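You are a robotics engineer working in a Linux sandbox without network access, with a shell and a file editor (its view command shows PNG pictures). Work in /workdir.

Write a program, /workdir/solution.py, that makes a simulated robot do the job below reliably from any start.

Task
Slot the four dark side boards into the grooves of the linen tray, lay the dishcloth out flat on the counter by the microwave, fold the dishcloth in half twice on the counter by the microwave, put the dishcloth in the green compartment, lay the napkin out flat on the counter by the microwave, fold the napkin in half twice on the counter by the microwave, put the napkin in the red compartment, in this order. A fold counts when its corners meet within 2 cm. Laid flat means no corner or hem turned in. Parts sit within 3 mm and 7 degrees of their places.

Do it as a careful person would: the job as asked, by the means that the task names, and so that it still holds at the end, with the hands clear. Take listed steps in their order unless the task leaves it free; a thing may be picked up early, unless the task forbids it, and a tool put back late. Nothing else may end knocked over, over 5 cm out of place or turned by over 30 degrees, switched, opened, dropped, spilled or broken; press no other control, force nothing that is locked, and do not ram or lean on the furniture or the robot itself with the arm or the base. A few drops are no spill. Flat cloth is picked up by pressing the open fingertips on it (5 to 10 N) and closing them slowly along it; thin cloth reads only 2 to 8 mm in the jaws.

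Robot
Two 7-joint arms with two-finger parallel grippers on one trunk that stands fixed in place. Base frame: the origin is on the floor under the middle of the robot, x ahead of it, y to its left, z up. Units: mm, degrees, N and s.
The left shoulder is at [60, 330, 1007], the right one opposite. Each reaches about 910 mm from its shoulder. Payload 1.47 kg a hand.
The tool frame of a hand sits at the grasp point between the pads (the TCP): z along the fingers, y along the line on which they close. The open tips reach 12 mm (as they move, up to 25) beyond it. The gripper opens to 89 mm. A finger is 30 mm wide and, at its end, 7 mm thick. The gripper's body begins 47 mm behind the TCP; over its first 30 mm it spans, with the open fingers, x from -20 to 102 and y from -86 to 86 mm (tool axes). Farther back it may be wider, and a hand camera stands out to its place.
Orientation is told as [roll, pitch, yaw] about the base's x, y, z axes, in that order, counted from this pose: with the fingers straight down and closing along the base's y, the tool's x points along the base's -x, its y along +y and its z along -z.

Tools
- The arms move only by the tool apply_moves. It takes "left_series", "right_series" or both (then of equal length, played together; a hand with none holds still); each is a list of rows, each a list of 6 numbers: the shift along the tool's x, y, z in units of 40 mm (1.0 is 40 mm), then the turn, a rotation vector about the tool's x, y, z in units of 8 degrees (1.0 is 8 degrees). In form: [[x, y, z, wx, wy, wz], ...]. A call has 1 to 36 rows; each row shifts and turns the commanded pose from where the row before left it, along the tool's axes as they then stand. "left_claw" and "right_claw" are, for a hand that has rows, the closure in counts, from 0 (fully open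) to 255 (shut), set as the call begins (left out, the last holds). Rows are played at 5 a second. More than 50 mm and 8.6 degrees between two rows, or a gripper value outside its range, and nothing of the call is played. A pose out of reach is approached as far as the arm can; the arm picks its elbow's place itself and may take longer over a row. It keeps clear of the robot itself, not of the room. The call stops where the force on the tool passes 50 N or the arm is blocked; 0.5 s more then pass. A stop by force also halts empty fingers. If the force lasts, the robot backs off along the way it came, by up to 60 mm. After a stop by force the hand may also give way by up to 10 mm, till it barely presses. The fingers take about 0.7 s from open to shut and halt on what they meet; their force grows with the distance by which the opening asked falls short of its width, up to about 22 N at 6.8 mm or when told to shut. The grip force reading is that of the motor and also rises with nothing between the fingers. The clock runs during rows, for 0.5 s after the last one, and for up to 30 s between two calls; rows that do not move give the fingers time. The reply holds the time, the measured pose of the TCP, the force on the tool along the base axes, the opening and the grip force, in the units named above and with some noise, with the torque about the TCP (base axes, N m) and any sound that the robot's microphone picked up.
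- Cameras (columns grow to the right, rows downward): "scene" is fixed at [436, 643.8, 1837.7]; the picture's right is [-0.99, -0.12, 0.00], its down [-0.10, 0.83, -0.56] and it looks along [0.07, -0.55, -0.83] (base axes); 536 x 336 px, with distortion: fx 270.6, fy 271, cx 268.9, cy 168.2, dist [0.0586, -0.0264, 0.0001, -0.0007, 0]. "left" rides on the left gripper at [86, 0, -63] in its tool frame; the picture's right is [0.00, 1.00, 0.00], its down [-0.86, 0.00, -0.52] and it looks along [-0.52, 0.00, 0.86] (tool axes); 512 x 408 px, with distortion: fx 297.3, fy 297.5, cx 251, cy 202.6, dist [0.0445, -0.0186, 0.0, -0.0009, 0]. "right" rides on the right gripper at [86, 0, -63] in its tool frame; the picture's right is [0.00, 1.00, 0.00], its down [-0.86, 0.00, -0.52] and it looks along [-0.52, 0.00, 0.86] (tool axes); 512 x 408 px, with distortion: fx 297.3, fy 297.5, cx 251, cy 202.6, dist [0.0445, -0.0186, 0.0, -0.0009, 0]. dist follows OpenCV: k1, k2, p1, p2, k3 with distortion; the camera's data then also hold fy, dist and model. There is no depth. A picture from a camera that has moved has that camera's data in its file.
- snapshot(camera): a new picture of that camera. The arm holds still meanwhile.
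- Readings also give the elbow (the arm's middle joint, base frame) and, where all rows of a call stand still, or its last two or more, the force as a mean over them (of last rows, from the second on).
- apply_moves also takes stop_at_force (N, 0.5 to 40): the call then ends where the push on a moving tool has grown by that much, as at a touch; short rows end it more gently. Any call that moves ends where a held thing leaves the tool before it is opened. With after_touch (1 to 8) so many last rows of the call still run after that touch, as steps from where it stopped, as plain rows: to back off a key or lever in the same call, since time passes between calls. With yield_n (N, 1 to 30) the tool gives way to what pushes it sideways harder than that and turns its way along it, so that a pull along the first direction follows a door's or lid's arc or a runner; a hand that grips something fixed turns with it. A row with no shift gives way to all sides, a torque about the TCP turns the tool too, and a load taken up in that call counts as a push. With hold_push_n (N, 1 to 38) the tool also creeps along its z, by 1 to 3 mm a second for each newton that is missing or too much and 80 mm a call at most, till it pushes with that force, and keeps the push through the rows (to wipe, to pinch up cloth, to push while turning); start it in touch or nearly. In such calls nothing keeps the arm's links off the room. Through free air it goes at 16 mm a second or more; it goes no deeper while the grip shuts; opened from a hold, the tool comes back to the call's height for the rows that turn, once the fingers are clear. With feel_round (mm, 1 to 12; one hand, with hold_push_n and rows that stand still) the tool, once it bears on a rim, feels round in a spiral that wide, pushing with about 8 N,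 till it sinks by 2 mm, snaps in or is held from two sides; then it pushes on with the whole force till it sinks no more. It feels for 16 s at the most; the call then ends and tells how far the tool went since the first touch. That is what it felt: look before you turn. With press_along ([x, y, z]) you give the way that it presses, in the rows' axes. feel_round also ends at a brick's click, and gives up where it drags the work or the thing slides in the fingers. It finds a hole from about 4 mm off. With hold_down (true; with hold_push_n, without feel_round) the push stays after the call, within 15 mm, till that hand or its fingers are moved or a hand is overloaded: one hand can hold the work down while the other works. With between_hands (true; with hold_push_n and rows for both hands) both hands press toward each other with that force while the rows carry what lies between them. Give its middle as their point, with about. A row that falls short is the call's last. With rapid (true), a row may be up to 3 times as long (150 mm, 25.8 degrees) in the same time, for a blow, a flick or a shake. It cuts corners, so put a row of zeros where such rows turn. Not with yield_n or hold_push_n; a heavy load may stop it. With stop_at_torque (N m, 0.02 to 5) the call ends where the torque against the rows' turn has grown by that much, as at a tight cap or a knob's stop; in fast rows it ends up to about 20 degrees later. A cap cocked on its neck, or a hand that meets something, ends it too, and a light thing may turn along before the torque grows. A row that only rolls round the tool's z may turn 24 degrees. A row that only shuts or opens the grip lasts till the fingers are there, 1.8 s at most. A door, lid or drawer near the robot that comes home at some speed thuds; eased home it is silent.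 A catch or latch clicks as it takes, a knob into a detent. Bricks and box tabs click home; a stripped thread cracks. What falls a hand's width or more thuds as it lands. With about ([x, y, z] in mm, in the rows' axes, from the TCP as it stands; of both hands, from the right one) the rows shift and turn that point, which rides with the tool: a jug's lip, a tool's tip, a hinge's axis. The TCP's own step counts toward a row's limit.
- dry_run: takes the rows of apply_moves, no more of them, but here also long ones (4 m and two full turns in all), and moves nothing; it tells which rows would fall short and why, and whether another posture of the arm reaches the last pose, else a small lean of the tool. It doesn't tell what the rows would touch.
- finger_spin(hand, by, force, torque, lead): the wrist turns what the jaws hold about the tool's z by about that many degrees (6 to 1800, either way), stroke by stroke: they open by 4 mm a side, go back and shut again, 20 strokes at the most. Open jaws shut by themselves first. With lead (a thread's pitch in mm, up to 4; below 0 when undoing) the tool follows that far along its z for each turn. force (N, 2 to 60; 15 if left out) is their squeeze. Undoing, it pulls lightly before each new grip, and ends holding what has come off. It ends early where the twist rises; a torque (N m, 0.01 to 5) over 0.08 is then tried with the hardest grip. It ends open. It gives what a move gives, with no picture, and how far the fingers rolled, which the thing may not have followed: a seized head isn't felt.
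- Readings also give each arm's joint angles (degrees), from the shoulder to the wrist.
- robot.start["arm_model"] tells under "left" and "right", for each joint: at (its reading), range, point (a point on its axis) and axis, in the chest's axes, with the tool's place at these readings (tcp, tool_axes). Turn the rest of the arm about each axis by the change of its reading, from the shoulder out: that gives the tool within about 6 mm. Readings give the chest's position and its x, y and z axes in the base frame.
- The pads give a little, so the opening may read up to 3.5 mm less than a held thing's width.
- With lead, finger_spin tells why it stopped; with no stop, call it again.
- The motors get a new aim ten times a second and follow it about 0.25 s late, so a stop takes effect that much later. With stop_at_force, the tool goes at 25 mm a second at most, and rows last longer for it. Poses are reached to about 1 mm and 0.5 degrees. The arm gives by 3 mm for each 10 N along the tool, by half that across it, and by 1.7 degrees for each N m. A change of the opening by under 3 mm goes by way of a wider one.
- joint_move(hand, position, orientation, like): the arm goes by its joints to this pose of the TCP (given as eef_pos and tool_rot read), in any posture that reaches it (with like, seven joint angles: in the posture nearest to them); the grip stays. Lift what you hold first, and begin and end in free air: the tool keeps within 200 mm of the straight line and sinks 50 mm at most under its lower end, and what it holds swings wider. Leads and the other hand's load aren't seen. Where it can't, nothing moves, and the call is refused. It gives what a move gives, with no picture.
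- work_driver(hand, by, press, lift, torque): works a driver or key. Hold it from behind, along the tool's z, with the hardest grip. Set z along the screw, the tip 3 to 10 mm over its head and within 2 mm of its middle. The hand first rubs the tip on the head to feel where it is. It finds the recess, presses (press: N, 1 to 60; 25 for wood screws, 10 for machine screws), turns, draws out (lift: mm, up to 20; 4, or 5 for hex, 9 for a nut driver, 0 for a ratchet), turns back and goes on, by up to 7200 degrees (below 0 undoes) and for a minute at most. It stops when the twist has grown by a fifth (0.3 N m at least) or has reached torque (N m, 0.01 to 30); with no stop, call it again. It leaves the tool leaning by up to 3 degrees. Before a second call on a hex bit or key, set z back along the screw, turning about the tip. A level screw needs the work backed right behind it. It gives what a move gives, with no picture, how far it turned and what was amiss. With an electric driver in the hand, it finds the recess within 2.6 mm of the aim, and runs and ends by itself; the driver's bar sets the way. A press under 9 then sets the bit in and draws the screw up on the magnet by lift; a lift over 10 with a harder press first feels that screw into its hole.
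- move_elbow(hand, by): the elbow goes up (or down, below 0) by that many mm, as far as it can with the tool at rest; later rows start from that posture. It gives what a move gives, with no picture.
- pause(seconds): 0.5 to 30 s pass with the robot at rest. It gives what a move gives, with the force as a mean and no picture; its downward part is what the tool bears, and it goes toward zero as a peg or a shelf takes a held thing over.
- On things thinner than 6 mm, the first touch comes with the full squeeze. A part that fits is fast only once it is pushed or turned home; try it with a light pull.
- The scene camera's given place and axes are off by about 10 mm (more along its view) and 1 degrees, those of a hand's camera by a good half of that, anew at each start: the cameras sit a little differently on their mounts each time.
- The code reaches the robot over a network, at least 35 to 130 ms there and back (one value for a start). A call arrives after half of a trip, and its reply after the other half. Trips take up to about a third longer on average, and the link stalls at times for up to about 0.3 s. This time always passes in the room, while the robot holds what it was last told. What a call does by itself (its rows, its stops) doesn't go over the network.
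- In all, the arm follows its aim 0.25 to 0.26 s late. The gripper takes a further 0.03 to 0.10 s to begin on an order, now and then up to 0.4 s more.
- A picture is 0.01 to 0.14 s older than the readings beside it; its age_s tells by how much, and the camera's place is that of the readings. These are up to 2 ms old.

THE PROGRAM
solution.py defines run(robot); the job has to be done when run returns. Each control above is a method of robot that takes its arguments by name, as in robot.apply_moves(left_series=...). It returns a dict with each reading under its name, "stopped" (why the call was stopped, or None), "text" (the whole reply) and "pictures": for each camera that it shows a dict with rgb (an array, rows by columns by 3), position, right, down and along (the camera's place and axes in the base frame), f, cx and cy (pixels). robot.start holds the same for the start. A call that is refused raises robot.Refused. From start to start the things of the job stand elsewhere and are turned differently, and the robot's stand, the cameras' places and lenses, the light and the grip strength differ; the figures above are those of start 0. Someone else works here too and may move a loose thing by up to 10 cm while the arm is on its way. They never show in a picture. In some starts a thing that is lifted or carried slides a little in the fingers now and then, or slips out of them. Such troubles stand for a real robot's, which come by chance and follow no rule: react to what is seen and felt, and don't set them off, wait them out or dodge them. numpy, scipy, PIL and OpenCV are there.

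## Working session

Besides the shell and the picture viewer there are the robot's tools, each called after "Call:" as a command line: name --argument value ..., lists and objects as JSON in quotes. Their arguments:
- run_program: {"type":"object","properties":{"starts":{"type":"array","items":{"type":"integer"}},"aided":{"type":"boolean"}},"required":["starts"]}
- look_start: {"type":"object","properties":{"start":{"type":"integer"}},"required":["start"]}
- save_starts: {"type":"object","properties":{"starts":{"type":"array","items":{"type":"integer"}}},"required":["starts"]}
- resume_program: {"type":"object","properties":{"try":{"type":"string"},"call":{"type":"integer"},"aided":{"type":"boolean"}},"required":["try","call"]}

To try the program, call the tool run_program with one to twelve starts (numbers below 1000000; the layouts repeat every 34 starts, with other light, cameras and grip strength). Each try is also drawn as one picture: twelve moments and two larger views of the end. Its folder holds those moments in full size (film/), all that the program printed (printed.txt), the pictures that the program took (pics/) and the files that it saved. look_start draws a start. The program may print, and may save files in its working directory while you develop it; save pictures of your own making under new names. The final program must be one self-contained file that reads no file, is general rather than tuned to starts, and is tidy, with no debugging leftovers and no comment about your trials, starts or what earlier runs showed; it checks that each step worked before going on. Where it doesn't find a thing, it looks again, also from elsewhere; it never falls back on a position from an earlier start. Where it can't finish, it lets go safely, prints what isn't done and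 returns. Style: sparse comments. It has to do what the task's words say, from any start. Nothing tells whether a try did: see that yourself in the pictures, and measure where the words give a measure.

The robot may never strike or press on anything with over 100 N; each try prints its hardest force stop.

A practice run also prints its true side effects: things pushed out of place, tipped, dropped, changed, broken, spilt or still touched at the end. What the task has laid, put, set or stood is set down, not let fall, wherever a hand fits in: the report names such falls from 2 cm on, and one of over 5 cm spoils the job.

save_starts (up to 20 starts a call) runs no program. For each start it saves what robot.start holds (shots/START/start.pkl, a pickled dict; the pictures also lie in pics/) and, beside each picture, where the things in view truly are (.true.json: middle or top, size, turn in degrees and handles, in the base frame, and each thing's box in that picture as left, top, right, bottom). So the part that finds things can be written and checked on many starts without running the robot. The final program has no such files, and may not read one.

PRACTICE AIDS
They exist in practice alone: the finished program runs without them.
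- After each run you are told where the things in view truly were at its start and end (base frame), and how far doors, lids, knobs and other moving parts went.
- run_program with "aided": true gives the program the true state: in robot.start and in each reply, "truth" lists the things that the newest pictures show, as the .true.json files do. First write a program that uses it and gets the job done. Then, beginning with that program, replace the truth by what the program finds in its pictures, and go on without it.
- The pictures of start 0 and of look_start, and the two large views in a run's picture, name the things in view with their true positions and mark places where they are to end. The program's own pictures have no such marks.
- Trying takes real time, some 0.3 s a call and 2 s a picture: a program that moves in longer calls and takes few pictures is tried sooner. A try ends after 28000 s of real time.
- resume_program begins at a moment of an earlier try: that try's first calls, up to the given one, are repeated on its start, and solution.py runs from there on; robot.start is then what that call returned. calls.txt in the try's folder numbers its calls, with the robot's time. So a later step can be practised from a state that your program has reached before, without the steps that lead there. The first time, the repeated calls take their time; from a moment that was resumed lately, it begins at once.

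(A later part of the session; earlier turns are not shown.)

```bash
cd /workdir && cat parts/b_tray.py parts/c_boardsee.py parts/g_boards.py
```

```text
def sharp_edge(view, points, normals, reach):
    """Slide pixels along their normals to where the colour is halfway between its two sides."""
    offsets = np.linspace(-reach, reach, 21)
    taps = (points[:, None] + offsets[:, None] * normals[:, None]).astype(np.float32)
    profile = cv2.remap(view.rgb.astype(np.float32), taps, None, cv2.INTER_LINEAR)
    inner, outer = profile[:, :2].mean(1, keepdims=True), profile[:, -2:].mean(1, keepdims=True)
    share = ((profile - inner) * (outer - inner)).sum(2) / (((outer - inner) ** 2).sum(2) + 1e-6)
    beyond = np.clip(2 * share - 0.5, 0, 1).sum(1)
    return points + normals * ((len(offsets) / 2 - beyond) * (offsets[1] - offsets[0]))[:, None]


def disc_outlines(view):
    """Outlines of the round green and red marks that lie on light wood."""
    red, blue = view.tints()
    wood = (red > 0.05) & (red < 0.55) & (blue < -0.18)
    found = {"green": [], "red": []}
    for colour, level in (("green", -0.12 - red), ("red", red - 0.66), ("red", red - 0.42)):
        fine = cv2.resize(level, None, fx=3, fy=3, interpolation=cv2.INTER_LINEAR) > 0
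        for contour in cv2.findContours(fine.astype(np.uint8), cv2.RETR_LIST, cv2.CHAIN_APPROX_NONE)[0]:
            if len(contour) < 40:
                continue
            outline = (contour[:, 0] - 1) / 3.0
            centre, size, angle = cv2.fitEllipse(outline.astype(np.float32))
            if not min(size) > max(3, 0.3 * max(size)):
                continue
            frame = np.array([heading(angle), heading(angle + 90)])
            roundness = np.abs(np.linalg.norm(2 * (outline - centre) @ frame.T / size, axis=1) - 1).max()
            spokes = heading(np.arange(0, 360, 10)).T * size / 2 @ frame
            ring = np.rint(centre + spokes * (1.05 + 7 / min(size))).astype(int)
            inside = (ring >= 0).all() and (ring < red.shape[::-1]).all()
            if roundness < 0.02 + 3 / min(size) and inside and wood[ring[:, 1], ring[:, 0]].mean() > 0.7:
                normals = spokes / np.linalg.norm(spokes, axis=1, keepdims=True)
                found[colour].append(sharp_edge(view, centre + spokes, normals, min(4, min(size) / 3)))
    return found


def locate_marks(view):
    """Rough places of the two marks from one picture, by their known size and spacing."""
    found = disc_outlines(view)
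    for outlines in itertools.product(found["green"], found["red"]):
        rims = [view.on_level(outline, view.origin[2] - 1) - view.origin[:2] for outline in outlines]
        circles = [cv2.minEnclosingCircle((1000 * rim).astype(np.float32)) for rim in rims]
        centres = np.array([centre for centre, _ in circles]) / 1000
        drop = DISC_GAP / np.linalg.norm(centres[1] - centres[0])
        if all(abs(radius / 1000 * drop / DISC_RADIUS - 1) < 0.25 for _, radius in circles):
            return view.origin + drop * np.c_[centres, [-1, -1]]
    return None


class Frame:
    """A level frame."""

    def __init__(self, x, y, z, yaw):
        self.xy, self.z, self.yaw = np.array([x, y]), z, yaw

    def place(self, x, y):
        return self.xy + x * heading(self.yaw) + y * heading(self.yaw + 90)

    def local(self, xy):
        return (xy - self.xy) @ np.array([heading(self.yaw), heading(self.yaw + 90)]).T


class Tray(Frame):
    """The tray's frame: midway between the marks, y toward the red one, z on its floor."""

    @classmethod
    def from_marks(cls, marks):
        return cls(*marks.mean(0), bearing(marks[1] - marks[0]) - 90)

    def mark(self, colour):
        return self.place(0, DISC_GAP / 2 * (1 if colour == "red" else -1))

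    def sightings(self, view):
        """The marks that the picture shows about where they are expected."""
        seen = {}
        for colour, outlines in disc_outlines(view).items():
            for outline in outlines:
                rim = view.on_level(outline, self.z)
                radius = np.linalg.norm(rim - rim.mean(0), axis=1).mean()
                if np.linalg.norm(rim.mean(0) - self.mark(colour)) < 120 and abs(radius - DISC_RADIUS) < 8:
                    seen[colour] = (view.picture, colour, outline)
        return list(seen.values())


def fit_tray(sightings, tray, mount, free_mount):
    """Fit the tray, and with free_mount the camera's mount and the tray's height, to the marks' outlines."""
    def unpack(v):
        return Tray(v[0], v[1], v[5] if free_mount else tray.z, v[2]), (v[6:] if free_mount else mount)

    def misfit(v):
        guess, seat = unpack(v)
        errors = [seat * [0.1, 0.1, 0.1, 1, 1, 1], [0.05 * (guess.yaw - tray.yaw)]]
        for picture, colour, outline in sightings:
            rim = View(picture, seat).on_level(outline, guess.z)
            errors.append(np.linalg.norm(rim - guess.mark(colour), axis=1) - v[3 + (colour == "red")])
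        return np.concatenate(errors)

    first = [*tray.xy, tray.yaw, DISC_RADIUS, DISC_RADIUS] + ([tray.z, *mount] if free_mount else [])
    fit = least_squares(misfit, first)
    return (*unpack(fit.x), np.sqrt(np.mean(fit.fun[7:] ** 2)))


def level_grid(centre, yaw, along, across):
    """Level places, rows running along the heading yaw and columns to its left."""
    return centre + along[:, None, None] * heading(yaw) + across[None, :, None] * heading(yaw + 90)


def dark_wood(view):
    red, blue = view.tints()
    return (red > 0.25) & (red < 0.85) & (red + 0.55 * blue > 0.12) & (blue < -0.08)


def standing_boards(views, centre, z):
    """Top edges of boards: narrow brown stripes that all the views put at the same place at height z."""
    span = np.arange(-260.0, 260.0)
    tops = [(view, view.rgb[..., 0] * dark_wood(view).astype(np.float32)) for view in views]
    shade = np.min([view.sample(top, level_grid(centre, 0, span, span), z) for view, top in tops], axis=0)
    hits = []
    for yaw in np.arange(-90, 90, 1.0):
        taps = (level_grid(-span[0], yaw, span, span)[..., ::-1]).astype(np.float32)
        turned = cv2.blur(cv2.remap(shade, taps, None, cv2.INTER_LINEAR), (3, 1))
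        flank = np.maximum(np.roll(turned, 6, 1), np.roll(turned, -6, 1))
        score = cv2.blur(np.clip((turned - flank) / (0.4 * turned + 12), 0, 1), (5, int(BOARD_LENGTH) - 1))
        peaks = np.argwhere((score > 0.45) & (score == cv2.dilate(score, np.ones((61, 15)))))
        hits += [(score[i, j], centre + span[i] * heading(yaw) + span[j] * heading(yaw + 90), yaw) for i, j in peaks]
    boards = []
    for score, middle, yaw in sorted(hits, key=lambda hit: -hit[0]):
        if all(abs((middle - other) @ heading(turn + 90)) > 10 or np.linalg.norm(middle - other) > 120
               for other, turn in boards):
            boards.append((middle, yaw))
            log("  board", float(score), middle, yaw)  #D
    return boards


def board_close_up(view, middle, yaw, z):
    """Refine a top edge's middle from the half that lies under the camera; None if it isn't there."""
    across, light = np.arange(-12, 12.1, 0.25), np.log(view.rgb.astype(np.float32) + 20)
    half = int(BOARD_THICK / 2 / 0.25)
    stations, offsets = np.array([35.0, 53.0, 71.0]), []
    brown = dark_wood(view).astype(np.float32)
    for station in stations:
        grid = level_grid(middle, yaw, station + np.arange(-9, 9, 0.5), across)
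        slope = ndimage.gaussian_filter1d(view.sample(light, grid, z).mean(0), 1.5, axis=0, order=1)
        edge = np.sqrt(np.linalg.norm(slope, axis=1))
        share = ndimage.uniform_filter1d(view.sample(brown, grid, z).mean(0), 2 * half - 6)
        offsets.append(across[np.argmax(np.roll(edge, half) * np.roll(edge, -half) * share * (np.abs(across) < 9))])
    middle = middle + np.median(offsets) * heading(yaw + 90)
    spine = view.sample(brown, level_grid(middle, yaw, np.arange(30.0, 65.0), np.zeros(1)), z)
    if np.diff(np.sort(offsets)).min() > 1 or spine.mean() < 0.8:
        return None
    along = np.arange(-30, 25, 0.25)
    strip = view.sample(light, level_grid(middle, yaw, BOARD_LENGTH / 2 + along, np.arange(-1.5, 1.6, 0.5)), z)
    strip = ndimage.gaussian_filter1d(strip.mean(1), 1.5, axis=0)
    tint = strip[:, [0, 2]] - strip[:, [1]]
    beyond = np.linalg.norm(tint - np.median(tint[:40], axis=0), axis=1) > 0.13
    change = np.argmax(ndimage.binary_opening(beyond, np.ones(4)))
    if change < 20:
        return None
    edge = np.linalg.norm(np.gradient(strip, axis=0), axis=1)
    return middle + along[change - 8 + np.argmax(edge[change - 8:change + 3])] * heading(yaw)


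class Joiner:
    """Moves the side boards from the rack into the tray's grooves with the right hand."""

    HAND = "right"
    LEAN, DIP, CARRY, GAPE, TOUCH = 20.0, 2.5, 72.0, 26.0, 27.7
    GRASP = np.array([6.0, 4.0])

    def __init__(self, place):
        self.place, self.arms = place, place.arms
        self.top = place.counter + BOARD_TOP
        self.depth = TRAY_FLOOR + BOARD_HEIGHT - BOARD_TOP
        self.grasp = self.GRASP.copy()
        self.waiting, self.disturbed = [], False

    def holding(self, middle, yaw, rise=0.0, dip=0.0):
        """The hand's pose with the held board's top edge at middle, raised, and dipped at its near end."""
        ahead = self.grasp[0] - np.radians(dip) * (BOARD_HEIGHT + self.grasp[1])
        return pose(middle + ahead * heading(yaw), self.top + self.grasp[1] + rise, yaw - 180,
                    (self.LEAN + dip) * heading(yaw))

    def has_board(self):
        return 2 < self.arms.width(self.HAND) < 8

    def find_boards(self):
        arms, tray = self.arms, self.place.tray
        for spot in ((0, -290), (90, -330), (0, -420), (140, -150)):
            centre, views = tray.place(*spot), []
            for lean in (-10, 10):
                above = arms.viewpoint(self.HAND, np.r_[centre, self.top], 310, -180, (25, lean))
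                arms.move({self.HAND: above}, grip=OPEN, rest=1)
                views.append(arms.look(self.HAND))
            boards = [(middle, yaw) for middle, yaw in standing_boards(views, centre, self.top)
                      if (np.abs(tray.local(middle)) > TRAY_HALF + 20).any()]
            if boards:
                return sorted(boards, key=lambda board: np.linalg.norm(board[0] - tray.xy))
        raise Failure("no standing side board was found")

    def fetch(self):
        arms, hand = self.arms, self.HAND
        for attempt in range(8):
            self.grasp = self.GRASP.copy()
            self.waiting = self.waiting or self.find_boards()
            middle, yaw = self.waiting.pop(attempt // 2 % len(self.waiting))
            ahead = middle + 15 * heading(yaw)
            arms.move({hand: [self.holding(ahead, yaw, self.CARRY), self.holding(ahead, yaw, 36)]},
                      step=[80, 30], grip=self.GAPE, rest=1)
            rough = middle  #D
            middle = board_close_up(arms.look(hand), middle, yaw, self.top)
            log("closeup", None if middle is None else middle - rough)  #D
            if middle is not None and self.pick(middle, yaw):
                return
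            arms.move({hand: shifted(arms.aim[hand], z=60)}, step=30, grip=self.GAPE)
            self.waiting = []
        raise Failure("a side board could not be picked up")

    def pick(self, middle, yaw, rise=0.0):
        arms, hand = self.arms, self.HAND
        self.grasp = self.GRASP.copy()
        arms.move({hand: [self.holding(middle, yaw, rise + 29), self.holding(middle, yaw, rise)]}, step=5, stop_at_force=5)
        if arms.measured(hand)[2] < self.top + rise + 14:
            arms.grip([hand], 0)
            now = arms.measured(hand)
            self.grasp = np.array([(now[:2] - middle) @ heading(yaw), now[2] - self.top - rise])
            arms.move({hand: [shifted(arms.aim[hand], z=z) for z in (16, self.CARRY)]}, step=[6, 30])
        self.disturbed |= not self.has_board()
        return self.has_board()

    def line_up(self, groove):
        """Measure the groove and the held board in one picture, with the board's end clear of the tray."""
        arms, hand = self.arms, self.HAND
        for _ in range(3):
            tray = self.place.tray
            middle, yaw = tray.place(*groove[:2]), tray.yaw + groove[2]
            beyond = tray.place(groove[0] + 30, groove[1])
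            arms.move({hand: self.holding(beyond, yaw, self.CARRY)}, step=45, turn=14, rest=1)
            if not self.has_board():
                raise Mishap("the board slipped out")
            view = arms.look(hand)
            offset = self.place.tray_offset(view)
            if offset is not None and np.linalg.norm(offset) < 2:
                now = arms.measured(hand)
                held = board_close_up(view, now[:2] - self.grasp[0] * heading(yaw), yaw, now[2] - self.grasp[1])
                log("offset", offset, "grasp", self.grasp, "inhand", None if held is None else np.array([heading(yaw), heading(yaw + 90)]) @ (now[:2] - held))  #D
                if held is not None:
                    self.grasp[0] = (now[:2] - held) @ heading(yaw)
                    offset += np.clip((now[:2] - held) @ heading(yaw + 90), -1, 1) * heading(yaw + 90)
                return middle + offset, yaw
            self.place.relocate_tray(hand)
        raise Failure("the linen tray keeps moving")

    def regrip(self, groove):
        """Stand the board on the tray's floor, aslant over its groove, and take a fresh hold of it."""
        arms, hand = self.arms, self.HAND
        middle, yaw = self.line_up(groove)
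        yaw += 2.5 * np.sign(groove[1])
        self.grasp[1] = self.GRASP[1]
        standing = self.holding(middle, yaw, self.depth)
        arms.move({hand: shifted(standing, z=55)})
        arms.move({hand: standing}, step=5, stop_at_force=3)
        arms.grip([hand], 10)
        arms.move({hand: standing}, step=3, stop_at_force=8)
        arms.grip([hand], 0)
        self.grasp[1] += arms.measured(hand)[2] - standing[2]
        say(arms, hand, "regripped")  #D
        arms.move({hand: shifted(standing, z=self.CARRY - self.depth)}, step=20)

    def slot(self, middle, yaw):
        """Dip the near corner into the groove, slide it to the groove's end, and lower the rest."""
        arms, hand = self.arms, self.HAND
        drop = np.radians(self.DIP) * (BOARD_LENGTH / 2 + self.grasp[0])

        def dipped(along, aside, corner_height):
            return self.holding(middle + along * heading(yaw) + aside * heading(yaw + 90), yaw,
                                self.depth + drop + corner_height, self.DIP)

        arms.move({hand: dipped(3, 0, 22)}, step=25)
        for aside in (0, 0.8, -0.8, 1.6, -1.6):
            corner = middle + (3 - BOARD_LENGTH / 2) * heading(yaw) + aside * heading(yaw + 90)
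            arms.aim[hand] = arms.measured(hand)
            if arms.move({hand: [dipped(3, aside, 6), dipped(3, aside, 2)]}, step=[5, 4], stop_at_force=3):
                raise Mishap("the board has slid in the fingers")
            arms.settle(hand, dipped(3, aside, 2), np.r_[corner, self.place.tray.z + 2], 0.45)
            arms.aim[hand] = dipped(3, aside, 2 + arms.measured(hand)[2] - dipped(3, aside, 2)[2])
            arms.move({hand: dipped(3, aside, -4.5)}, step=2, stop_at_force=2.5)
            say(arms, hand, "corner %s" % (arms.measured(hand) - dipped(3, 0, 0)).round(1))  #D
            if arms.measured(hand)[2] < dipped(3, aside, -1.4)[2]:
                break
        else:
            raise Mishap("the groove was not felt")
        for along in (-1.5, -3):
            arms.move({hand: dipped(along, aside, -4.5)}, step=2)
            say(arms, hand, "slid %s" % (arms.measured(hand) - dipped(0, 0, 0)).round(1))  #D
            level = self.holding(middle + (along + 1) * heading(yaw) + aside * heading(yaw + 90), yaw)
            arms.move({hand: [dipped(along, aside, -9.3), shifted(level, z=1.5), shifted(level, z=-3)]},
                      step=2, turn=1, stop_at_force=6)
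            say(arms, hand, "down %s" % (arms.measured(hand) - level).round(1))  #D
            if arms.measured(hand)[2] < level[2] + 4:
                break
        if not self.has_board():
            raise Mishap("the board slipped out")

    def press_home(self, middle, yaw):
        """Let go, and press on the top edge to feel that the board is home; else pick it up again."""
        arms, hand = self.arms, self.HAND
        arms.grip([hand], 18)
        home = pose(middle, self.top + self.TOUCH, yaw - 180, self.LEAN * heading(yaw))
        over = shifted(home, z=14)
        arms.move({hand: [shifted(arms.aim[hand], z=34), over]}, step=20)
        arms.move({hand: [over, over, shifted(home, z=-8)]}, step=3, grip=0, stop_at_force=4)
        proud = arms.measured(hand)[2] - home[2]
        say(arms, hand, "pressed %.1f" % proud)  #D
        arms.move({hand: shifted(over, z=14)})
        if proud > 2.2:
            arms.grip([hand], self.GAPE)
            self.pick(middle, yaw, proud)
        if not -3 < proud <= 2.2:
            raise Mishap("the board is not home")

    def fit(self, groove):
        for attempt in range(6):
            try:
                if not self.has_board():
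                    self.fetch()
                if attempt or self.disturbed:
                    self.regrip(groove)
                middle, yaw = self.line_up(groove)
                self.slot(middle, yaw)
                return self.press_home(middle, yaw)
            except Mishap as mishap:
                log("MISHAP", mishap)  #D
                self.disturbed |= not self.has_board()
                clear = self.arms.measured(self.HAND)
                clear[2] = self.top + self.CARRY + 10
                self.arms.move({self.HAND: clear}, step=20)
        raise Failure("a side board would not go into its groove")

    def build(self):
        for groove in GROOVES:
            self.fit(groove)
            self.place.relocate_tray(self.HAND)
```

```bash
cd /workdir && cat dev/mk.sh dev/res.sh dev/ed.py dev/dbg.py dev/t_b1.py dev/t_k1.py dev/t_all.py; ls dev; ls runs | tail -5
```

```text
#!/bin/bash
# mk.sh tailfile
cd /workdir; cat parts/[a-y]_*.py dev/dbg.py > dev/sol.py; cat dev/sol.py "$1" > solution.py; python3 -m py_compile solution.py
#!/bin/bash
# res.sh tail rundir : build with the calibration of that run inlined
cd /workdir; python3 - "$2" > /tmp/cal.py <<'P'
import pickle,sys
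m,T=pickle.load(open('runs/'+sys.argv[1]+'/cal.pkl','rb'))
print('''def resumed(robot):
    w=Workplace(robot); w.arms.mount={h:np.array(v) for h,v in %r.items()}; w.tray=Tray(%f,%f,%f,%f); w.counter=w.tray.z-16
    _pickle.dump((w.arms.mount,vars(w.tray)),open('cal.pkl','wb'))
    w.table=Frame(*w.tray.place(-145,415),w.counter,w.tray.yaw); w.left_edge=230
    return w
_Arms=Arms
class Arms(_Arms):
    def __init__(s,robot):
        robot.start.setdefault('pictures',{})
        for h in HANDS: robot.start['pictures'][h]=robot.snapshot(camera=h)['pictures'][h]
        robot.start.setdefault('arm_model',{h:{'point':[[60,330*SIDE[h],0]]} for h in HANDS})
        _Arms.__init__(s,robot)
'''%({h:v.tolist() for h,v in m.items()},*T['xy'],T['z'],T['yaw']))
P
cat /tmp/cal.py "$1" > /tmp/tail.py; dev/mk.sh /tmp/tail.py
def sub(f,a,b):
    f='/workdir/'+f; s=open(f).read(); assert a in s,(f,a); open(f,'w').write(s.replace(a,b,1))
def between(f,a,b,new):
    f='/workdir/'+f; s=open(f).read(); i=s.index(a); j=s.index(b,i+1) if b else len(s); open(f,'w').write(s[:i]+new+s[j:])


import time as _time, pickle as _pickle
_T0=_time.time(); _S={'tiles':[],'calls':0}
def log(*a):
    with open('log.txt','a') as f: f.write(' '.join(str(np.round(x,1).tolist()) if isinstance(x,np.ndarray) else (f'{x:.2f}' if isinstance(x,float) else str(x)) for x in a)+'\n')
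def say(a,h,tag=''):
    l=a.reading
    log(tag,h[0],'t',l['clock'],'rt',round(_time.time()-_T0),a.measured(h),'F',l[h+'_force'],'w',l[h+'_grip_width'],l[h+'_gripper_force'],'q',[round(x) for x in l[h+'_joint angles']])
def which(robot):
    p=robot.start['pictures']['scene']['position'][0]
    T={0:436,1:427.6,2:1085.6,4:776.3,6:1123.1,9:685.9,16:1131.3,21:944.0,24:1114.7,26:1128.9,27:476.8,31:317.7}
    return min(T,key=lambda k:abs(T[k]-p))
def run(robot):
    import traceback
    try: trial(robot)
    except Exception: log(traceback.format_exc()[-600:])
def dbg_look(a,cam):
    r=a.robot.snapshot(camera=cam); v=View(r['pictures'][cam],a.mount[cam]); _S['view']=v; _S['truth']=r.get('truth',[]); _S['t']=r.get('clock',a.reading['clock'])
    return v
def true_cloth(colour):
    for t in _S['truth']:
        if t['name']==('dishcloth' if colour=='green' else 'napkin'): return t
def gaps(t):
    c=np.array(t['own_corners']); d=np.linalg.norm(c[:,None]-c,axis=2)
    if d.max()<90: return 'GAP4 %d'%d.max()
    s=np.sort(d[np.triu_indices(4,1)])
    return 'GAP2 %d %d'%(s[0],s[1]) if s[1]<70 and s[2]>200 else ''
def tile(c,outs,marks=(),grid=None,z=2):
    g=(c.grid if grid is None else grid)[::-1,::-1]; v=_S['view']; im=v.sample(v.rgb,g,c.place.counter+z).copy()
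    e0=g[1,0]-g[0,0]; e1=g[0,1]-g[0,0]
    px=lambda p:(int(round((p[:2]-g[0,0])@e1/(e1@e1))),int(round((p[:2]-g[0,0])@e0/(e0@e0))))
    for q in outs:
        for k in q.corners[:5]:
            if k.score>0.03: cv2.line(im,px(k.xy),px(k.xy+20*k.inward),(0,255,255),2); cv2.putText(im,'%d'%(100*k.score),px(k.xy-14*k.inward),0,0.6,(0,0,255),2)
    t=true_cloth(c.colour)
    for k in (t['own_corners'] if t else []): cv2.circle(im,px(np.array(k)),4,(255,255,0),-1)
    for m in marks: cv2.drawMarker(im,px(np.array(m)),(255,0,255),0,14,2)
    _S['tiles'].append(im); _S['px']=px; flush()
def flush(): cv2.imwrite('tile%02d.jpg'%len(_S['tiles']),_S['tiles'][-1][...,::-1])
def note(c,o):
    _S['colour']=c.colour; _S['c']=c
    t=true_cloth(c.colour); tile(c,[o]); keep(c,'see',o.points)
    log('see#%d'%len(_S['tiles']),'t',_S['t'],round(o.area),*((np.array(t['own_corners']).astype(int).tolist(),t['lies_open'],int(t['top_z']),gaps(t)) if t else ()))
def did(name,worth,details):
    log('  do',name,float(worth),[getattr(d,'xy',np.array(d)).round().tolist() for d in details])
    im=_S['tiles'][-1]
    cv2.putText(im,name+' '+' '.join(str(int(d)) for d in details if np.isscalar(d)),(5,25),0,0.9,(255,0,255),2)
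    for d in details:
        if hasattr(d,'xy'): cv2.circle(im,_S['px'](d.xy),14,(255,0,255),2)
    flush()
def mid(c,h,p,gap):
    t=true_cloth(c.colour)
    log('  mid',h[0],p.round(),np.round(gap),[[int(x) for x in k] for k in t['own_corners'] if np.linalg.norm(k[:2]-p)<60] if t else '')
def final(c):
    w=c.place; a=w.arms; T=w.tray
    a.move({'left':a.viewpoint('left',np.r_[T.mark(c.colour),T.z],300,130,(20,-25))},rest=1); a.look('left')
    tile(c,[],grid=level_grid(T.mark(c.colour),T.yaw,np.arange(-150,150,.5),np.arange(-125,125,.5)),z=20); t=true_cloth(c.colour); keep(c,'final')
    if t: log('final#%d'%len(_S['tiles']),'t',_S['t'],(np.array(t['centre'][:2])-T.mark(c.colour)).round(),np.array(t['own_corners']).astype(int).tolist(),t['lies_open'],int(t['top_z']),gaps(t))
def peek(c,tag):
    if not _S.get('peek'): return
    c.arms.look('left'); t=true_cloth(c.colour); log(' ',tag,t and np.array(t['own_corners']).astype(int).tolist(),[(c.arms.width(h),c.arms.force(h).round().tolist()) for h in HANDS])
def keep(c,kind,extra=None):
    v=_S['view']; _S['kept']=_S.get('kept',0)+1
    _pickle.dump(dict(kind=kind,tile=len(_S['tiles']),colour=c.colour,folds=c.folds,picture=v.picture,mount=c.arms.mount['left'],tray=vars(c.table),truth=true_cloth(c.colour),extra=extra,aim=c.arms.aim),open('k%03d.pkl'%_S['kept'],'wb'))
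def judge(c,o):
    t=true_cloth(c.colour); k=np.array(t['own_corners']); d=np.linalg.norm(k[:,None]-k,axis=2); s=np.sort(d[np.triu_indices(4,1)])
    if c.folds or len(c.areas)>=_S.get('most',8): return True
    return t['lies_open']>=0.95 and s[0]>268 and max(o.depth(p) for p in k)<5 and k[:,2].max()<925
def lifted(c,behind):
    t=true_cloth(c.colour); keep(c,'lift',behind); log('  lifted',behind,t and np.array(t['own_corners']).astype(int).tolist(),[c.arms.width(h) for h in HANDS])
def watch(f,tag):
    a=f.arms
    if tag not in('shut','laid') and not _S.get('watch'): return
    v=a.look('left'); _S['w']=_S.get('w',0)+1; im=v.rgb[...,::-1].copy(); cv2.putText(im,tag,(5,45),0,0.8,(255,0,255),2); cv2.imwrite('w%02d.jpg'%_S['w'],im)
    t=true_cloth(_S['colour']); log('  w',tag,t and np.array(t['own_corners']).astype(int).tolist(),[a.width(h) for h in HANDS],[a.force(h).round().astype(int).tolist() for h in HANDS],[round(float(np.linalg.norm(a.measured(h)-a.aim[h]))) for h in HANDS]); keep(_S['c'],tag)
class Enough(Exception): pass
def dump(c):
    o=c.see(); p=c.fingers.easiest([Pinch('left',o.centre,heading(a),60) for a in (0,90)],c.place.tray.mark(c.colour),0)
    try:
        c.fingers.pinch([p],9); m=c.place.tray.mark(c.colour)
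        c.fingers.carry({'left':[p.raised(300),pose(m,300,p.yaw),pose(m,70,p.yaw)]},40)
    except Mishap: pass
    c.fingers.let_go(['left'],50)
def trial(robot):
    f=round(robot.start['pictures']['scene']['f'],1)
    _S['splay']=f in (338.2,319.2,358.6,352.8,320.1,302.4); log('NOTE','splay' if _S['splay'] else 'pat'); _S['watch']=1
    w=Workplace(robot); a=w.arms; w.survey()
    _pickle.dump((a.mount,vars(w.tray)),open('cal.pkl','wb'))
    if f in (302.4,425.0,358.6,331.3):
        try: Joiner(w).build()
        except Failure as e: log('FAIL boards',e); a.grip(['right'],30); a.move({'right':shifted(a.aim['right'],z=80)})
        say(a,'right','BOARDS')
    w.find_table()
    _pickle.dump((a.mount,vars(w.tray)),open('cal.pkl','wb'))
    for colour in ('green','red'):
        c=Linen(w,colour); n=[0,0]; oo=c.open_out; see=c.see
        def open_out(o):
            n[0]+=1
            if n[0]>7 or n[1] or a.reading['clock']>470: raise Enough
            oo(o)
        def see2():
            n[1]=max(n[1],c.folds)
            if a.reading['clock']>600: raise Failure('time')
            return see()
        c.open_out=open_out; c.see=see2
        try: c.put_away(); final(c)
        except Enough:
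            log('NOTE enough')
            if colour=='red' or a.reading['clock']>430: return
            dump(c)
def trial(robot):
    w=Workplace(robot); a=w.arms
    T=next(t for t in robot.start['truth'] if t['name']=='linen tray'); o=np.array(T['centre'][:2])-[505,-145]
    w.tray=Tray(*T['centre'][:2],926,0); w.counter=910; w.table=Frame(*(o+[360,270]),910,0); w.left_edge=230
    a.move({h:w.rest_pose(h) for h in HANDS})
    c=Linen(w,'green'); c.folds=1; _S['colour']='green'; _S['c']=c
    w.overlook(w.table.place(120,-70))
    play=a.play
    def p2(tr,op):
        r=play(tr,op)
        if len(tr)==2: log(a.reading['clock'],*[(round(float(np.linalg.norm(a.measured(h)-tr[h][-1]))),round(float(np.linalg.norm(a.force(h)))),round(a.span(h,tr[h][-1])),[round(q) for q in a.reading[h+'_joint angles']]) for h in HANDS])
        return r
    a.play=p2
    c.fingers.holds=lambda h:True
    def wt(f,tag):
        log(tag)
        if tag in('under','shut'): robot.snapshot(camera='scene')
    globals()['watch']=wt
    k=c.fingers.scoop(w.table.place(0,c.lane),c.ahead,{'left':20,'right':20},{'left':18,'right':122})
    c.fingers.carry(k.paths(w.table.place(32,c.lane),c.ahead,[(-110, 120, 15), (-165, 225, 0), (-125, 135, 0)]),40)
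    c.fingers.carry(k.paths(w.table.place(32,c.lane),c.ahead,[(-20, 95, -6),(196, 110, -6)]),40)
    c.fingers.carry(k.paths(w.table.place(32,c.lane),c.ahead,[(75, 75, -4),(38, 46, 27), (4, 18, 36)]),40)
    c.stow(k)
    w.overlook(w.table.place(120,-70))
def trial(robot):
    w=Workplace(robot); a=w.arms; w.survey()
    _pickle.dump((a.mount,vars(w.tray)),open('cal.pkl','wb'))
    try: Joiner(w).build()
    except Failure as f: log('FAIL boards',f); a.grip(['right'],30); a.move({'right':shifted(a.aim['right'],z=80)})
    say(a,'right','BOARDS'); w.find_table()
    for colour in ('green','red'):
        c=Linen(w,colour); c.put_away(); final(c)
base0.py
base1.py
crop.py
cz.py
dbg.py
droop.py
ed.py
f1.py
fk.py
fl.py
flatstat.py
fs.py
h_linen_old.py
i_linen_037.py
i_linen_mid.py
irons.py
keep043
keep045
lg.sh
lib.py
mk.sh
mkset.py
mock.py
mont.py
pin.py
pk.py
pol.py
res.sh
scenes0.png
scenes1.png
scenes2.png
seq.py
show.sh
sol.py
sp.py
st.py
story.py
sum.sh
summ.py
t_all.py
t_b1.py
t_boards.py
t_cloth.py
t_e1.py
t_e10.py
t_e11.py
t_e12.py
t_e13.py
t_e14.py
t_e15.py
t_e16.py
t_e17.py
t_e2.py
t_e3.py
t_e4.py
t_e5.py
t_e6.py
t_e7.py
t_e8.py
t_e9.py
t_k1.py
tiles.py
v.png
var.sh
049_start39
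049_start48
049_start56
049_start67
049_start7
```

```bash
cd /workdir && ls dev/keep045 dev/keep043 && sed -n '/^class Clamp/,/^class Fingers/p;/def scoop/,/def holds/p' dev/keep045/h_fingers.py && sed -n '/def take_hem/,/def push_out/p' dev/keep045/i_linen.py; cat dev/fk.py | head -60
```

```text
dev/keep043:
a_core.py
b_tray.py
c_boardsee.py
d_clothsee.py
e_counter.py
f_survey.py
g_boards.py
h_fingers.py
i_linen.py

dev/keep045:
h_fingers.py
i_linen.py
class Clamp:
    """Both hands' flat hold on a hem: for each, how deep it is and how far from the hem's left corner."""

    LEAN, CANTS = 27.0, {"left": 6.0, "right": 20.0}

    def __init__(self, depths, insets):
        self.depths, self.insets = depths, insets

    @classmethod
    def tips(cls, hand, xy, rise, way, lean=LEAN):
        """Fingers that lean toward way, with the wrist swung right to clear the shoulder or the other hand."""
        square = pose(xy, rise, bearing(way) + 270 * SIDE[hand], lean * way)
        cant = Rotation.from_euler("y", SIDE[hand] * cls.CANTS[hand], degrees=True).as_matrix()
        return pose_of(square[:3], axes(square) @ cant, square[3])

    def paths(self, corner, way, stages):
        """Waypoints for stages, each a shift toward way, a rise and a lean."""
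        left = heading(bearing(way) + 90)
        return {hand: [self.tips(hand, corner + (self.depths[hand] + along) * way - self.insets[hand] * left, rise, way, lean)
                       for along, rise, lean in stages] for hand in HANDS}


class Fingers:
    def scoop(self, corner, way, overhangs, insets):
        """Lift a hem that overhangs the counter's edge with the lower fingers, and shut the upper ones on it."""
        along, across = heading(Clamp.LEAN - 90), heading(Clamp.LEAN)
        roots = {hand: corner - insets[hand] * heading(bearing(way) + 90) for hand in HANDS}

        def lifting(hand, slope, gape, back=0, up=0):
            lower = overhangs[hand] * heading(180 - slope) + (overhangs[hand] - 4) * along + (-back, up)
            ahead, rise = lower + gape / 2 * across + shortening(gape) * along
            return Clamp.tips(hand, roots[hand] + ahead * way, rise, way)

        def go(*stages, **options):
            self.move({hand: [lifting(hand, *stage) for stage in stages] for hand in HANDS}, **options)

        self.move({hand: shifted(lifting(hand, 0, 76, 0, 170), (0, 50 * SIDE[hand])) for hand in HANDS}, step=70, grip=76)
        go((0, 76, 10, 45), (-30, 76, 18, 5), (-30, 76, 3, 3), step=[45, 15, 12], rest=1)
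        watch(self, "under")  #D
        go(*[(slope, 76, 2) for slope in range(-20, 61, 10)])
        for gape in (48, 28, 12, 0):
            go((90 - Clamp.LEAN, gape), grip=gape)
        watch(self, "shut")  #D
        if not all(map(self.holds, HANDS)):
            go((60, 40, 0, 5), (60, 40, 25, 30), (60, 40, 10, 120), step=30, grip=40)
            raise Mishap("the hem was missed")
        return Clamp({hand: overhangs[hand] - 4 for hand in HANDS}, insets)

    def holds(self, hand):
    def take_hem(self, outline):
        """Push the folded cloth out over the edge, and grip all layers at both ends of its near hem."""
        for pushes in range(4):
            x, y = self.table.local(outline.points).T
            hem = y[x < max(x.min(), 0) + 25]
            insets = {"left": 21, "right": max(np.ptp(hem) - 21, 119)}
            overhangs = {}
            for hand, inset in insets.items():
                spine = x[np.abs(hem.max() - inset - y) < 15]
                unseen = self.side / self.folds - 5 * self.folds - spine.max() if spine.min() < -5 else -99
                overhangs[hand] = max(1 - spine.min(), min(unseen, 12 - spine.min()))
                log("  hem", hand, float(hem.max()), float(inset), float(1 - spine.min()), float(unseen))  #D
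            if min(overhangs.values()) > (13 if self.folds == 1 else OVERHANG - 7) or pushes == 3:
                overhangs = {hand: np.clip(length, 13, 38) for hand, length in overhangs.items()}
                return self.fingers.scoop(self.table.place(0, hem.max()), self.ahead, overhangs, insets)
            self.push_out(outline, OVERHANG - np.mean(list(overhangs.values())))
            outline = self.see()

    def push_out(self, outline, distance):
import pickle,numpy as np
from scipy.spatial.transform import Rotation as R
S=pickle.load(open('/workdir/shots/0/start.pkl','rb')); M=S['arm_model']; C=np.array(S['chest position'])
def fk(h,q):
    m=M[h]; P=np.array(m['point'],float); A=np.array(m['axis'],float); t=np.array(m['tcp'],float); F=np.array(m['tool_axes'],float)
    for i in range(7):
        r=R.from_rotvec(A[i]*(q[i]-m['at'][i]),degrees=True)
        P[i+1:]=r.apply(P[i+1:]-P[i])+P[i] if i<6 else P[i+1:]
        if i<6: A[i+1:]=r.apply(A[i+1:])
        t=r.apply(t-P[i])+P[i]; F=r.apply(F)
    return P+C,A,t+C,F.T
if __name__=='__main__':
    print(M['right']['range'])
    for h,q in (('left',[28,-97,-107,163,-29,65,-139]),('right',[136,-83,-105,168,-8,-47,-142]),('right',[167,-63,-115,163,-16,-70,-115]),('right',M['right']['at'])):
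        P,A,t,F=fk(h,q); print(h,P.round().astype(int).tolist(),t.round(),F[:,2].round(2))
```

```bash
cd /workdir && cat dev/story.py dev/fs.py dev/mock.py dev/mkset.py; cat /tmp/feat.py /tmp/fit.py
```

```text
import sys,glob,re
# story.py run [starts]
for d in sorted(glob.glob(f'/workdir/runs/{sys.argv[1]}_start*'),key=lambda d:int(d.split('start')[-1])):
    s=d.split('start')[-1]
    if len(sys.argv)>2 and s not in sys.argv[2].split(','): continue
    o=[]
    for l in open(d+'/log.txt'):
        w=l.split()
        if not w: continue
        if l.startswith(('see#','final#')):
            m=re.search(r'\]\] ([0-9.]+) \d+ ?(GAP.*)?',l); o.append(('#' if l[0]=='s' else 'FINAL#')+w[0].split('#')[1]+':'+((m.group(2) or m.group(1)[2:]).replace('GAP','G').replace(' ','/') if m else ''))
        elif w[0]=='do': o.append(w[1][0].upper()+('' if w[1]!='spread' else '+' if not l.strip().endswith(('-1.0]','-1]')) else '-'))
        elif w[0] in('MISHAP','FAIL','NOTE'): o.append('['+l.strip()[len(w[0])+1:][:46]+']')
        elif w[0]=='STOP': o.append('[STOP]')
        elif w[0]=='SHORT': o.append('[short '+l.split('] ')[1][0]+']')
        elif w[0]=='close': o.append('c'+w[1])
        elif 'Failure:' in l or 'Error' in l or 'Refused' in l: o.append('['+l.strip().split('Failure: ')[-1][:70]+']')
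    print(s+':',' '.join(o))
import sys,glob,re,ast,numpy as np
# fs.py runs : fold statistics in table coordinates
OFF={**{k:(50,50) for k in (3,7,8,12,20,23,25)},**{k:(-50,50) for k in (5,15,30)},14:(-50,-50),33:(0,100)}
out=[]; f=lambda v:','.join('%d'%x for x in v)
for r in sys.argv[1].split(','):
  for d in sorted(glob.glob(f'/workdir/runs/{r}_start*')):
    s=int(d.split('start')[-1]); o=np.array([*OFF.get(s%34,(0,0)),0])+[360,270,910]; rec=None; st=0
    for l in open(d+'/log.txt'):
        m=re.match(r'(see|final)#(\d+) .*?(\[\[.*\]\]) ([0-9.]+) \d+ ?(.*)',l)
        if m:
            C=np.array(ast.literal_eval(m.group(3)))-o; n=m.group(2); g=m.group(5).replace('GAP','G').replace(' ','/')
            if st==3: rec.append('|| '+g+' '+' '.join(f(C[i]-C[FL]) for i in (NL,NR,FR))); st=4
            if m.group(1)=='final' and st>=4: rec.append('F '+g); st=0
        elif l.startswith('  ends'):
            e=np.array(ast.literal_eval(l[7:])); NL,NR,FL,FR=[np.argmax(C[:,:2]@w) for w in((-1,1),(-1,-1),(1,1),(1,-1))]
            rec=['N' if np.linalg.norm(C[NL]-C[NR])>290 else 'D',r[1:]+'/%d#%s'%(s,n),'L%d'%np.linalg.norm(e[0]-e[1])]; out.append(rec); st=1
        elif l.startswith('  hem'):
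            w=[float(x) for x in l.split()[2:]]
            if 'left' in l: hl=w
            else: hr=w
        elif l.startswith('  w shut'):
            w=re.search(r'\]\] (\[.*?\])|None (\[.*?\])',l); w=(w.group(1) or w.group(2)).replace(' ','')
            if st==1: rec.append('far %s %s near %s %s h%s/%s w%s'%(f(C[FL][:2]),f(C[NL]-C[FL]),f(C[FR]),f(C[NR]-C[FR]),f(hl[2:3]),f(hr[2:3]),w)); st=2
            elif st==4: rec.append('h%s/%s w%s'%(f(hl[2:3]),f(hr[2:3]),w)); st=5
        elif l.startswith('  w laid') and st==2: st=3
for r in sorted(out): print(*r)
import sys,os,pickle,glob; sys.path.insert(0,'/workdir/dev'); os.makedirs('/tmp/mock',exist_ok=True); os.chdir('/tmp/mock'); os.system('rm -f /tmp/mock/*')
import sol; from sol import *
from lib import load
class Robot:
    class Refused(Exception): pass
    def __init__(s):
        s.start=pickle.load(open('/workdir/shots/3/start.pkl','rb')); s.r=dict(s.start); s.t=0; s.arms=None
        s.P={h:np.array(s.start[h+'_eef_pos']) for h in HANDS}; s.R={h:Rotation.from_euler('xyz',s.start[h+'_tool_rot'],degrees=True).as_matrix()@FINGERS_DOWN for h in HANDS}; s.yaw={}
    def apply_moves(s,**k):
        r=dict(s.r); a=s.arms
        for h in HANDS:
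            s.yaw.setdefault(h,a.aim[h][3]); worst=0
            for row in k.get(h+'_series',[]):
                row=np.array(row); m=3 if k.get('rapid') else 1
                assert np.linalg.norm(row[:3])*40<=50*m+.01 and np.linalg.norm(row[3:])*8<=8.6*m+.01,row
                s.P[h]=s.P[h]+s.R[h]@row[:3]*40; s.R[h]=s.R[h]@Rotation.from_rotvec(row[3:]*8,degrees=True).as_matrix()
                p=pose_of(s.P[h],s.R[h],s.yaw[h]); s.yaw[h]=p[3]; w=SIDE[h]*(p[3]-bearing(a.outward(h,p)))
                if (a.span(h,p)>ARM_SPAN+8 or abs(w-180)>175) and not worst: print('  reach',h,p.round(),round(a.span(h,p)),round(w)); worst=1
                r[h+'_joint angles']=[0]*6+[w-180]
            if h+'_claw' in k: r[h+'_grip_width']=max(3,OPEN*(1-k[h+'_claw']/255))
            r[h+'_eef_pos']=s.P[h].tolist(); r[h+'_tool_rot']=Rotation.from_matrix(s.R[h]@FINGERS_DOWN).as_euler('xyz',degrees=True).tolist()
            r[h+'_force']=[0,0,max(0,936-s.P[h][2])*1.3]
        s.t+=0.5+0.2*max(len(k.get(h+'_series',[])) for h in HANDS); r['clock']=s.t; r['stopped']=None; s.r=r; return r
    def joint_move(s,**k): return s.r
    def snapshot(s,camera): return dict(pictures={camera:s.pic},truth=[])
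def setup(off=(50,50)):
    R=Robot(); w=Workplace(R); R.arms=w.arms; w.tray=Tray(505+off[0],-145+off[1],926,0); w.counter=910; w.table=Frame(*w.tray.place(-145,415),910,0); w.left_edge=230; w.arms.move({h:w.rest_pose(h) for h in HANDS}); return R,w
def rect(c,yaw,a,b):
    k=[c+x*a/2*heading(yaw)+y*b/2*heading(yaw+90) for x,y in((-1,-1),(1,-1),(1,1),(-1,1))]
    return Outline(np.concatenate([np.linspace(k[i-1],k[i],int(np.linalg.norm(k[i]-k[i-1])),endpoint=False) for i in range(4)]),True)
if __name__=='__main__':
  for off in ((0,0),(50,50),(0,100),(-50,-50),(-50,50)):
    R,w=setup(off); c=Linen(w,'green'); T=w.tray; print(off)
    R.pic=load(sorted(glob.glob('/workdir/runs/033_start3/pics/*left.png'))[-1]); c.see()
    o=rect(c.middle,0,284,284)
    for worth,act,det in c.options(o):
        if worth>0.3:
            ok=act(*det); print(' ',act.__name__,[(d.xy-T.xy).round().tolist() for d in det[:2]],det[2],ok,w.arms.aim['right'].round() if ok else ''); c.see()
    c.drag(o.corners[0],1,1)
    F=w.table; seq=iter([o,o,rect(F.place(160,-78),0,286,144),rect(F.place(160,-78),0,286,144),rect(F.place(118,-78),0,286,144),rect(F.place(112,-78),3,144,144),rect(F.place(47,-78),3,144,144),o])
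    c.see=lambda: next(seq); c.outlines=lambda h,k:[]; w.relocate_tray=lambda *a:0; c.shake_out(o.corners[0]); sol.judge=lambda c,o:True; c.put_away(); c.recover()
  os.system('grep -E "MISHAP|SHORT" log.txt | cut -c1-100 | head')
import sys,glob,pickle,os; sys.path.insert(0,'/workdir/dev'); os.chdir('/tmp')
from sol import *
S=[]
for f in sorted(glob.glob('/workdir/runs/0*/k*.pkl')):
    k=pickle.load(open(f,'rb'))
    if k['kind']=='see' and k['truth'] and not k['folds'] and k['extra'] is not None:
        S.append(dict(name=f.split('/')[3].replace('_start','/')+'#%d'%k['tile'],colour=k['colour'],open=k['truth']['lies_open'],C=np.array(k['truth']['own_corners']),points=k['extra'],picture=k['picture'],mount=k['mount'],table=k['tray']))
pickle.dump(S,open('/tmp/set.pkl','wb')); print(len(S))
import sys,pickle,os; sys.path.insert(0,'/workdir/dev'); os.chdir('/tmp')
from sol import *
S=pickle.load(open('/tmp/set.pkl','rb')); R=[]
ax=np.arange(-24,60.)
for n,s in enumerate(S):
    if s['open']>0.92: continue
    o=Outline(s['points'],True); v=View(s['picture'],s['mount'])
    lg=np.log(cv2.GaussianBlur(v.rgb.astype(np.float32),(0,0),0.6)+10); dye=cloth_dye(v,s['colour']); hull=cv2.convexHull(o.polygon)
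    px=v.project(np.c_[o.points,np.full(len(o.points),912)]); m=cv2.fillPoly(np.zeros(dye.shape,np.uint8),[px.round().astype(np.int32)],1)
    L=lg.mean(2); ref=np.median(L[(m>0)&(dye>0)])
    for c in o.corners:
        e=np.linalg.norm(s['C'][:,:2]-c.xy,axis=1).min()
        g=level_grid(c.xy,bearing(c.inward)-45,ax,ax); l=v.sample(L,g,912)-ref; ins=v.sample(m.astype(np.float32),g,912)>0.5; d=v.sample(dye,g,912)
        dist=cv2.distanceTransform(ins.astype(np.uint8),cv2.DIST_L2,3)-cv2.distanceTransform((~ins).astype(np.uint8),cv2.DIST_L2,3)
        r=np.hypot(ax[:,None],ax[None]); gu,gv=np.gradient(cv2.GaussianBlur(l,(0,0),1)); mag=np.hypot(gu,gv)+1e-6
        f=dict(ang=min(abs(c.angle-88),60)/22,obt=np.clip(c.angle-95,0,60)/22,acu=np.clip(80-c.angle,0,60)/22,blunt=min(c.blunt,8),rmin=np.log(min(*c.runs,70)),rmax=np.log(min(max(c.runs),100)),red=s['colour']=='red')
        def mean(a,k): return a[k].mean() if k.any() else 0
        for R_ in (25,45):
            k=(dist>3)&(r<R_)
            f['slant%d'%R_]=np.log(mean(np.abs(2*gu*gv)/mag,k)+.002); f['mag%d'%R_]=np.log(mean(mag,k)+.002)
            f['minor%d'%R_]=np.log(min(mean(np.abs(gu),k),mean(np.abs(gv),k))+.002)
            f['dark%d'%R_]=np.percentile(l[k],5) if k.any() else 0; f['spread%d'%R_]=np.percentile(l[k],45)-np.percentile(l[k],2) if k.any() else 0
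            f['white%d'%R_]=np.sqrt(mean(d<0,k))
        k1=(dist<-3)&(dist>-8)&(r<40); k2=(dist<-16)&(dist>-24)&(r<50)
        f['shadow']=np.clip(mean(l,k2)-mean(l,k1),-.1,.3); f['shmin']=np.clip(np.median(l[k2])-np.percentile(l[k1],15),-.1,.5) if k1.any() and k2.any() else 0
        f['shsd']=np.log(l[k1].std()+.01) if k1.any() else 0
        f['hull']=np.log(max(cv2.pointPolygonTest(hull,tuple(map(float,o.points[c.index])),True),0)+2)
        f['far']=np.linalg.norm(c.xy-o.centre)/100; f['rel']=np.linalg.norm(c.xy-o.centre)/np.sqrt(o.area); f['span']=np.linalg.norm(o.points-c.xy,axis=1).max()/100
        ideal=(ax[:,None]>0)&(ax[None]>0)
        for R_ in (12,25,50): f['fit%d'%R_]=np.log(mean(ideal!=ins,r<R_)+.01)
        f['near']=np.log(min([np.linalg.norm(k.xy-c.xy) for k in o.corners if k is not c]+[150])+10)
        R.append((n,e,c.score,f))
pickle.dump(R,open('/tmp/feat.pkl','wb'))
import pickle,numpy as np
from scipy.optimize import minimize
S=[dict(name=s['name'],colour=s['colour'],C=s['C']-[*s['table']['xy'],0]) for s in pickle.load(open('/tmp/set.pkl','rb'))]; R=[r for r in pickle.load(open('/tmp/feat.pkl','rb')) if not 14<r[1]<24]
C=np.array([s['C'] for s in S]); sim=(np.abs(C[:,None]-C).max((2,3))<22).sum(1)
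names=list(R[0][3]); X=np.array([[float(r[3][k]) for k in names] for r in R]); y=np.array([r[1]<20 for r in R])*1.; w=1/np.sqrt(sim[[r[0] for r in R]]); sc=np.array([r[2] for r in R])
fold=np.array([hash(S[r[0]]['name'].split('#')[0])%4 for r in R]); mu,sd=X.mean(0),X.std(0); Z=(X-mu)/sd
def lr(A,y,w):
    A=np.c_[A,np.ones(len(A))]; b=np.zeros(A.shape[1])
    for _ in range(12):
        p=1/(1+np.exp(-A@b)); b-=np.linalg.solve((A.T*(w*p*(1-p)))@A+np.eye(len(b)),A.T@(w*(p-y))+b)
    return b
def cv(A):
    p=np.zeros(len(y))
    for k in range(4): b=lr(A[fold!=k],y[fold!=k],w[fold!=k]); p[fold==k]=1/(1+np.exp(-A[fold==k]@b[:-1]-b[-1]))
    return p
def ll(p): return -(w*(y*np.log(p+1e-9)+(1-y)*np.log(1-p+1e-9))).sum()/w.sum()
def rep(p):
    o=np.argsort(-p); tp=np.cumsum((w*y)[o]); pr=tp/np.cumsum(w[o]); return [round(pr[np.searchsorted(tp,q*tp[-1])],2) for q in(.3,.5,.7,.8,.9)]
if __name__=='__main__':
  print('old',ll(cv(np.c_[np.sqrt(sc),sc])),rep(sc),y.sum(),len(y)); print('all',ll(cv(Z)),rep(cv(Z))); sel=[]
  for _ in range(10):
    j=min((j for j in range(len(names)) if j not in sel),key=lambda j:ll(cv(Z[:,sel+[j]]))); sel.append(j); p=cv(Z[:,sel]); print(names[j],round(ll(p),3),rep(p))
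  b=lr(Z[:,sel],y,w); print({names[j]:round(v/sd[j],2) for j,v in zip(sel,b)})
```

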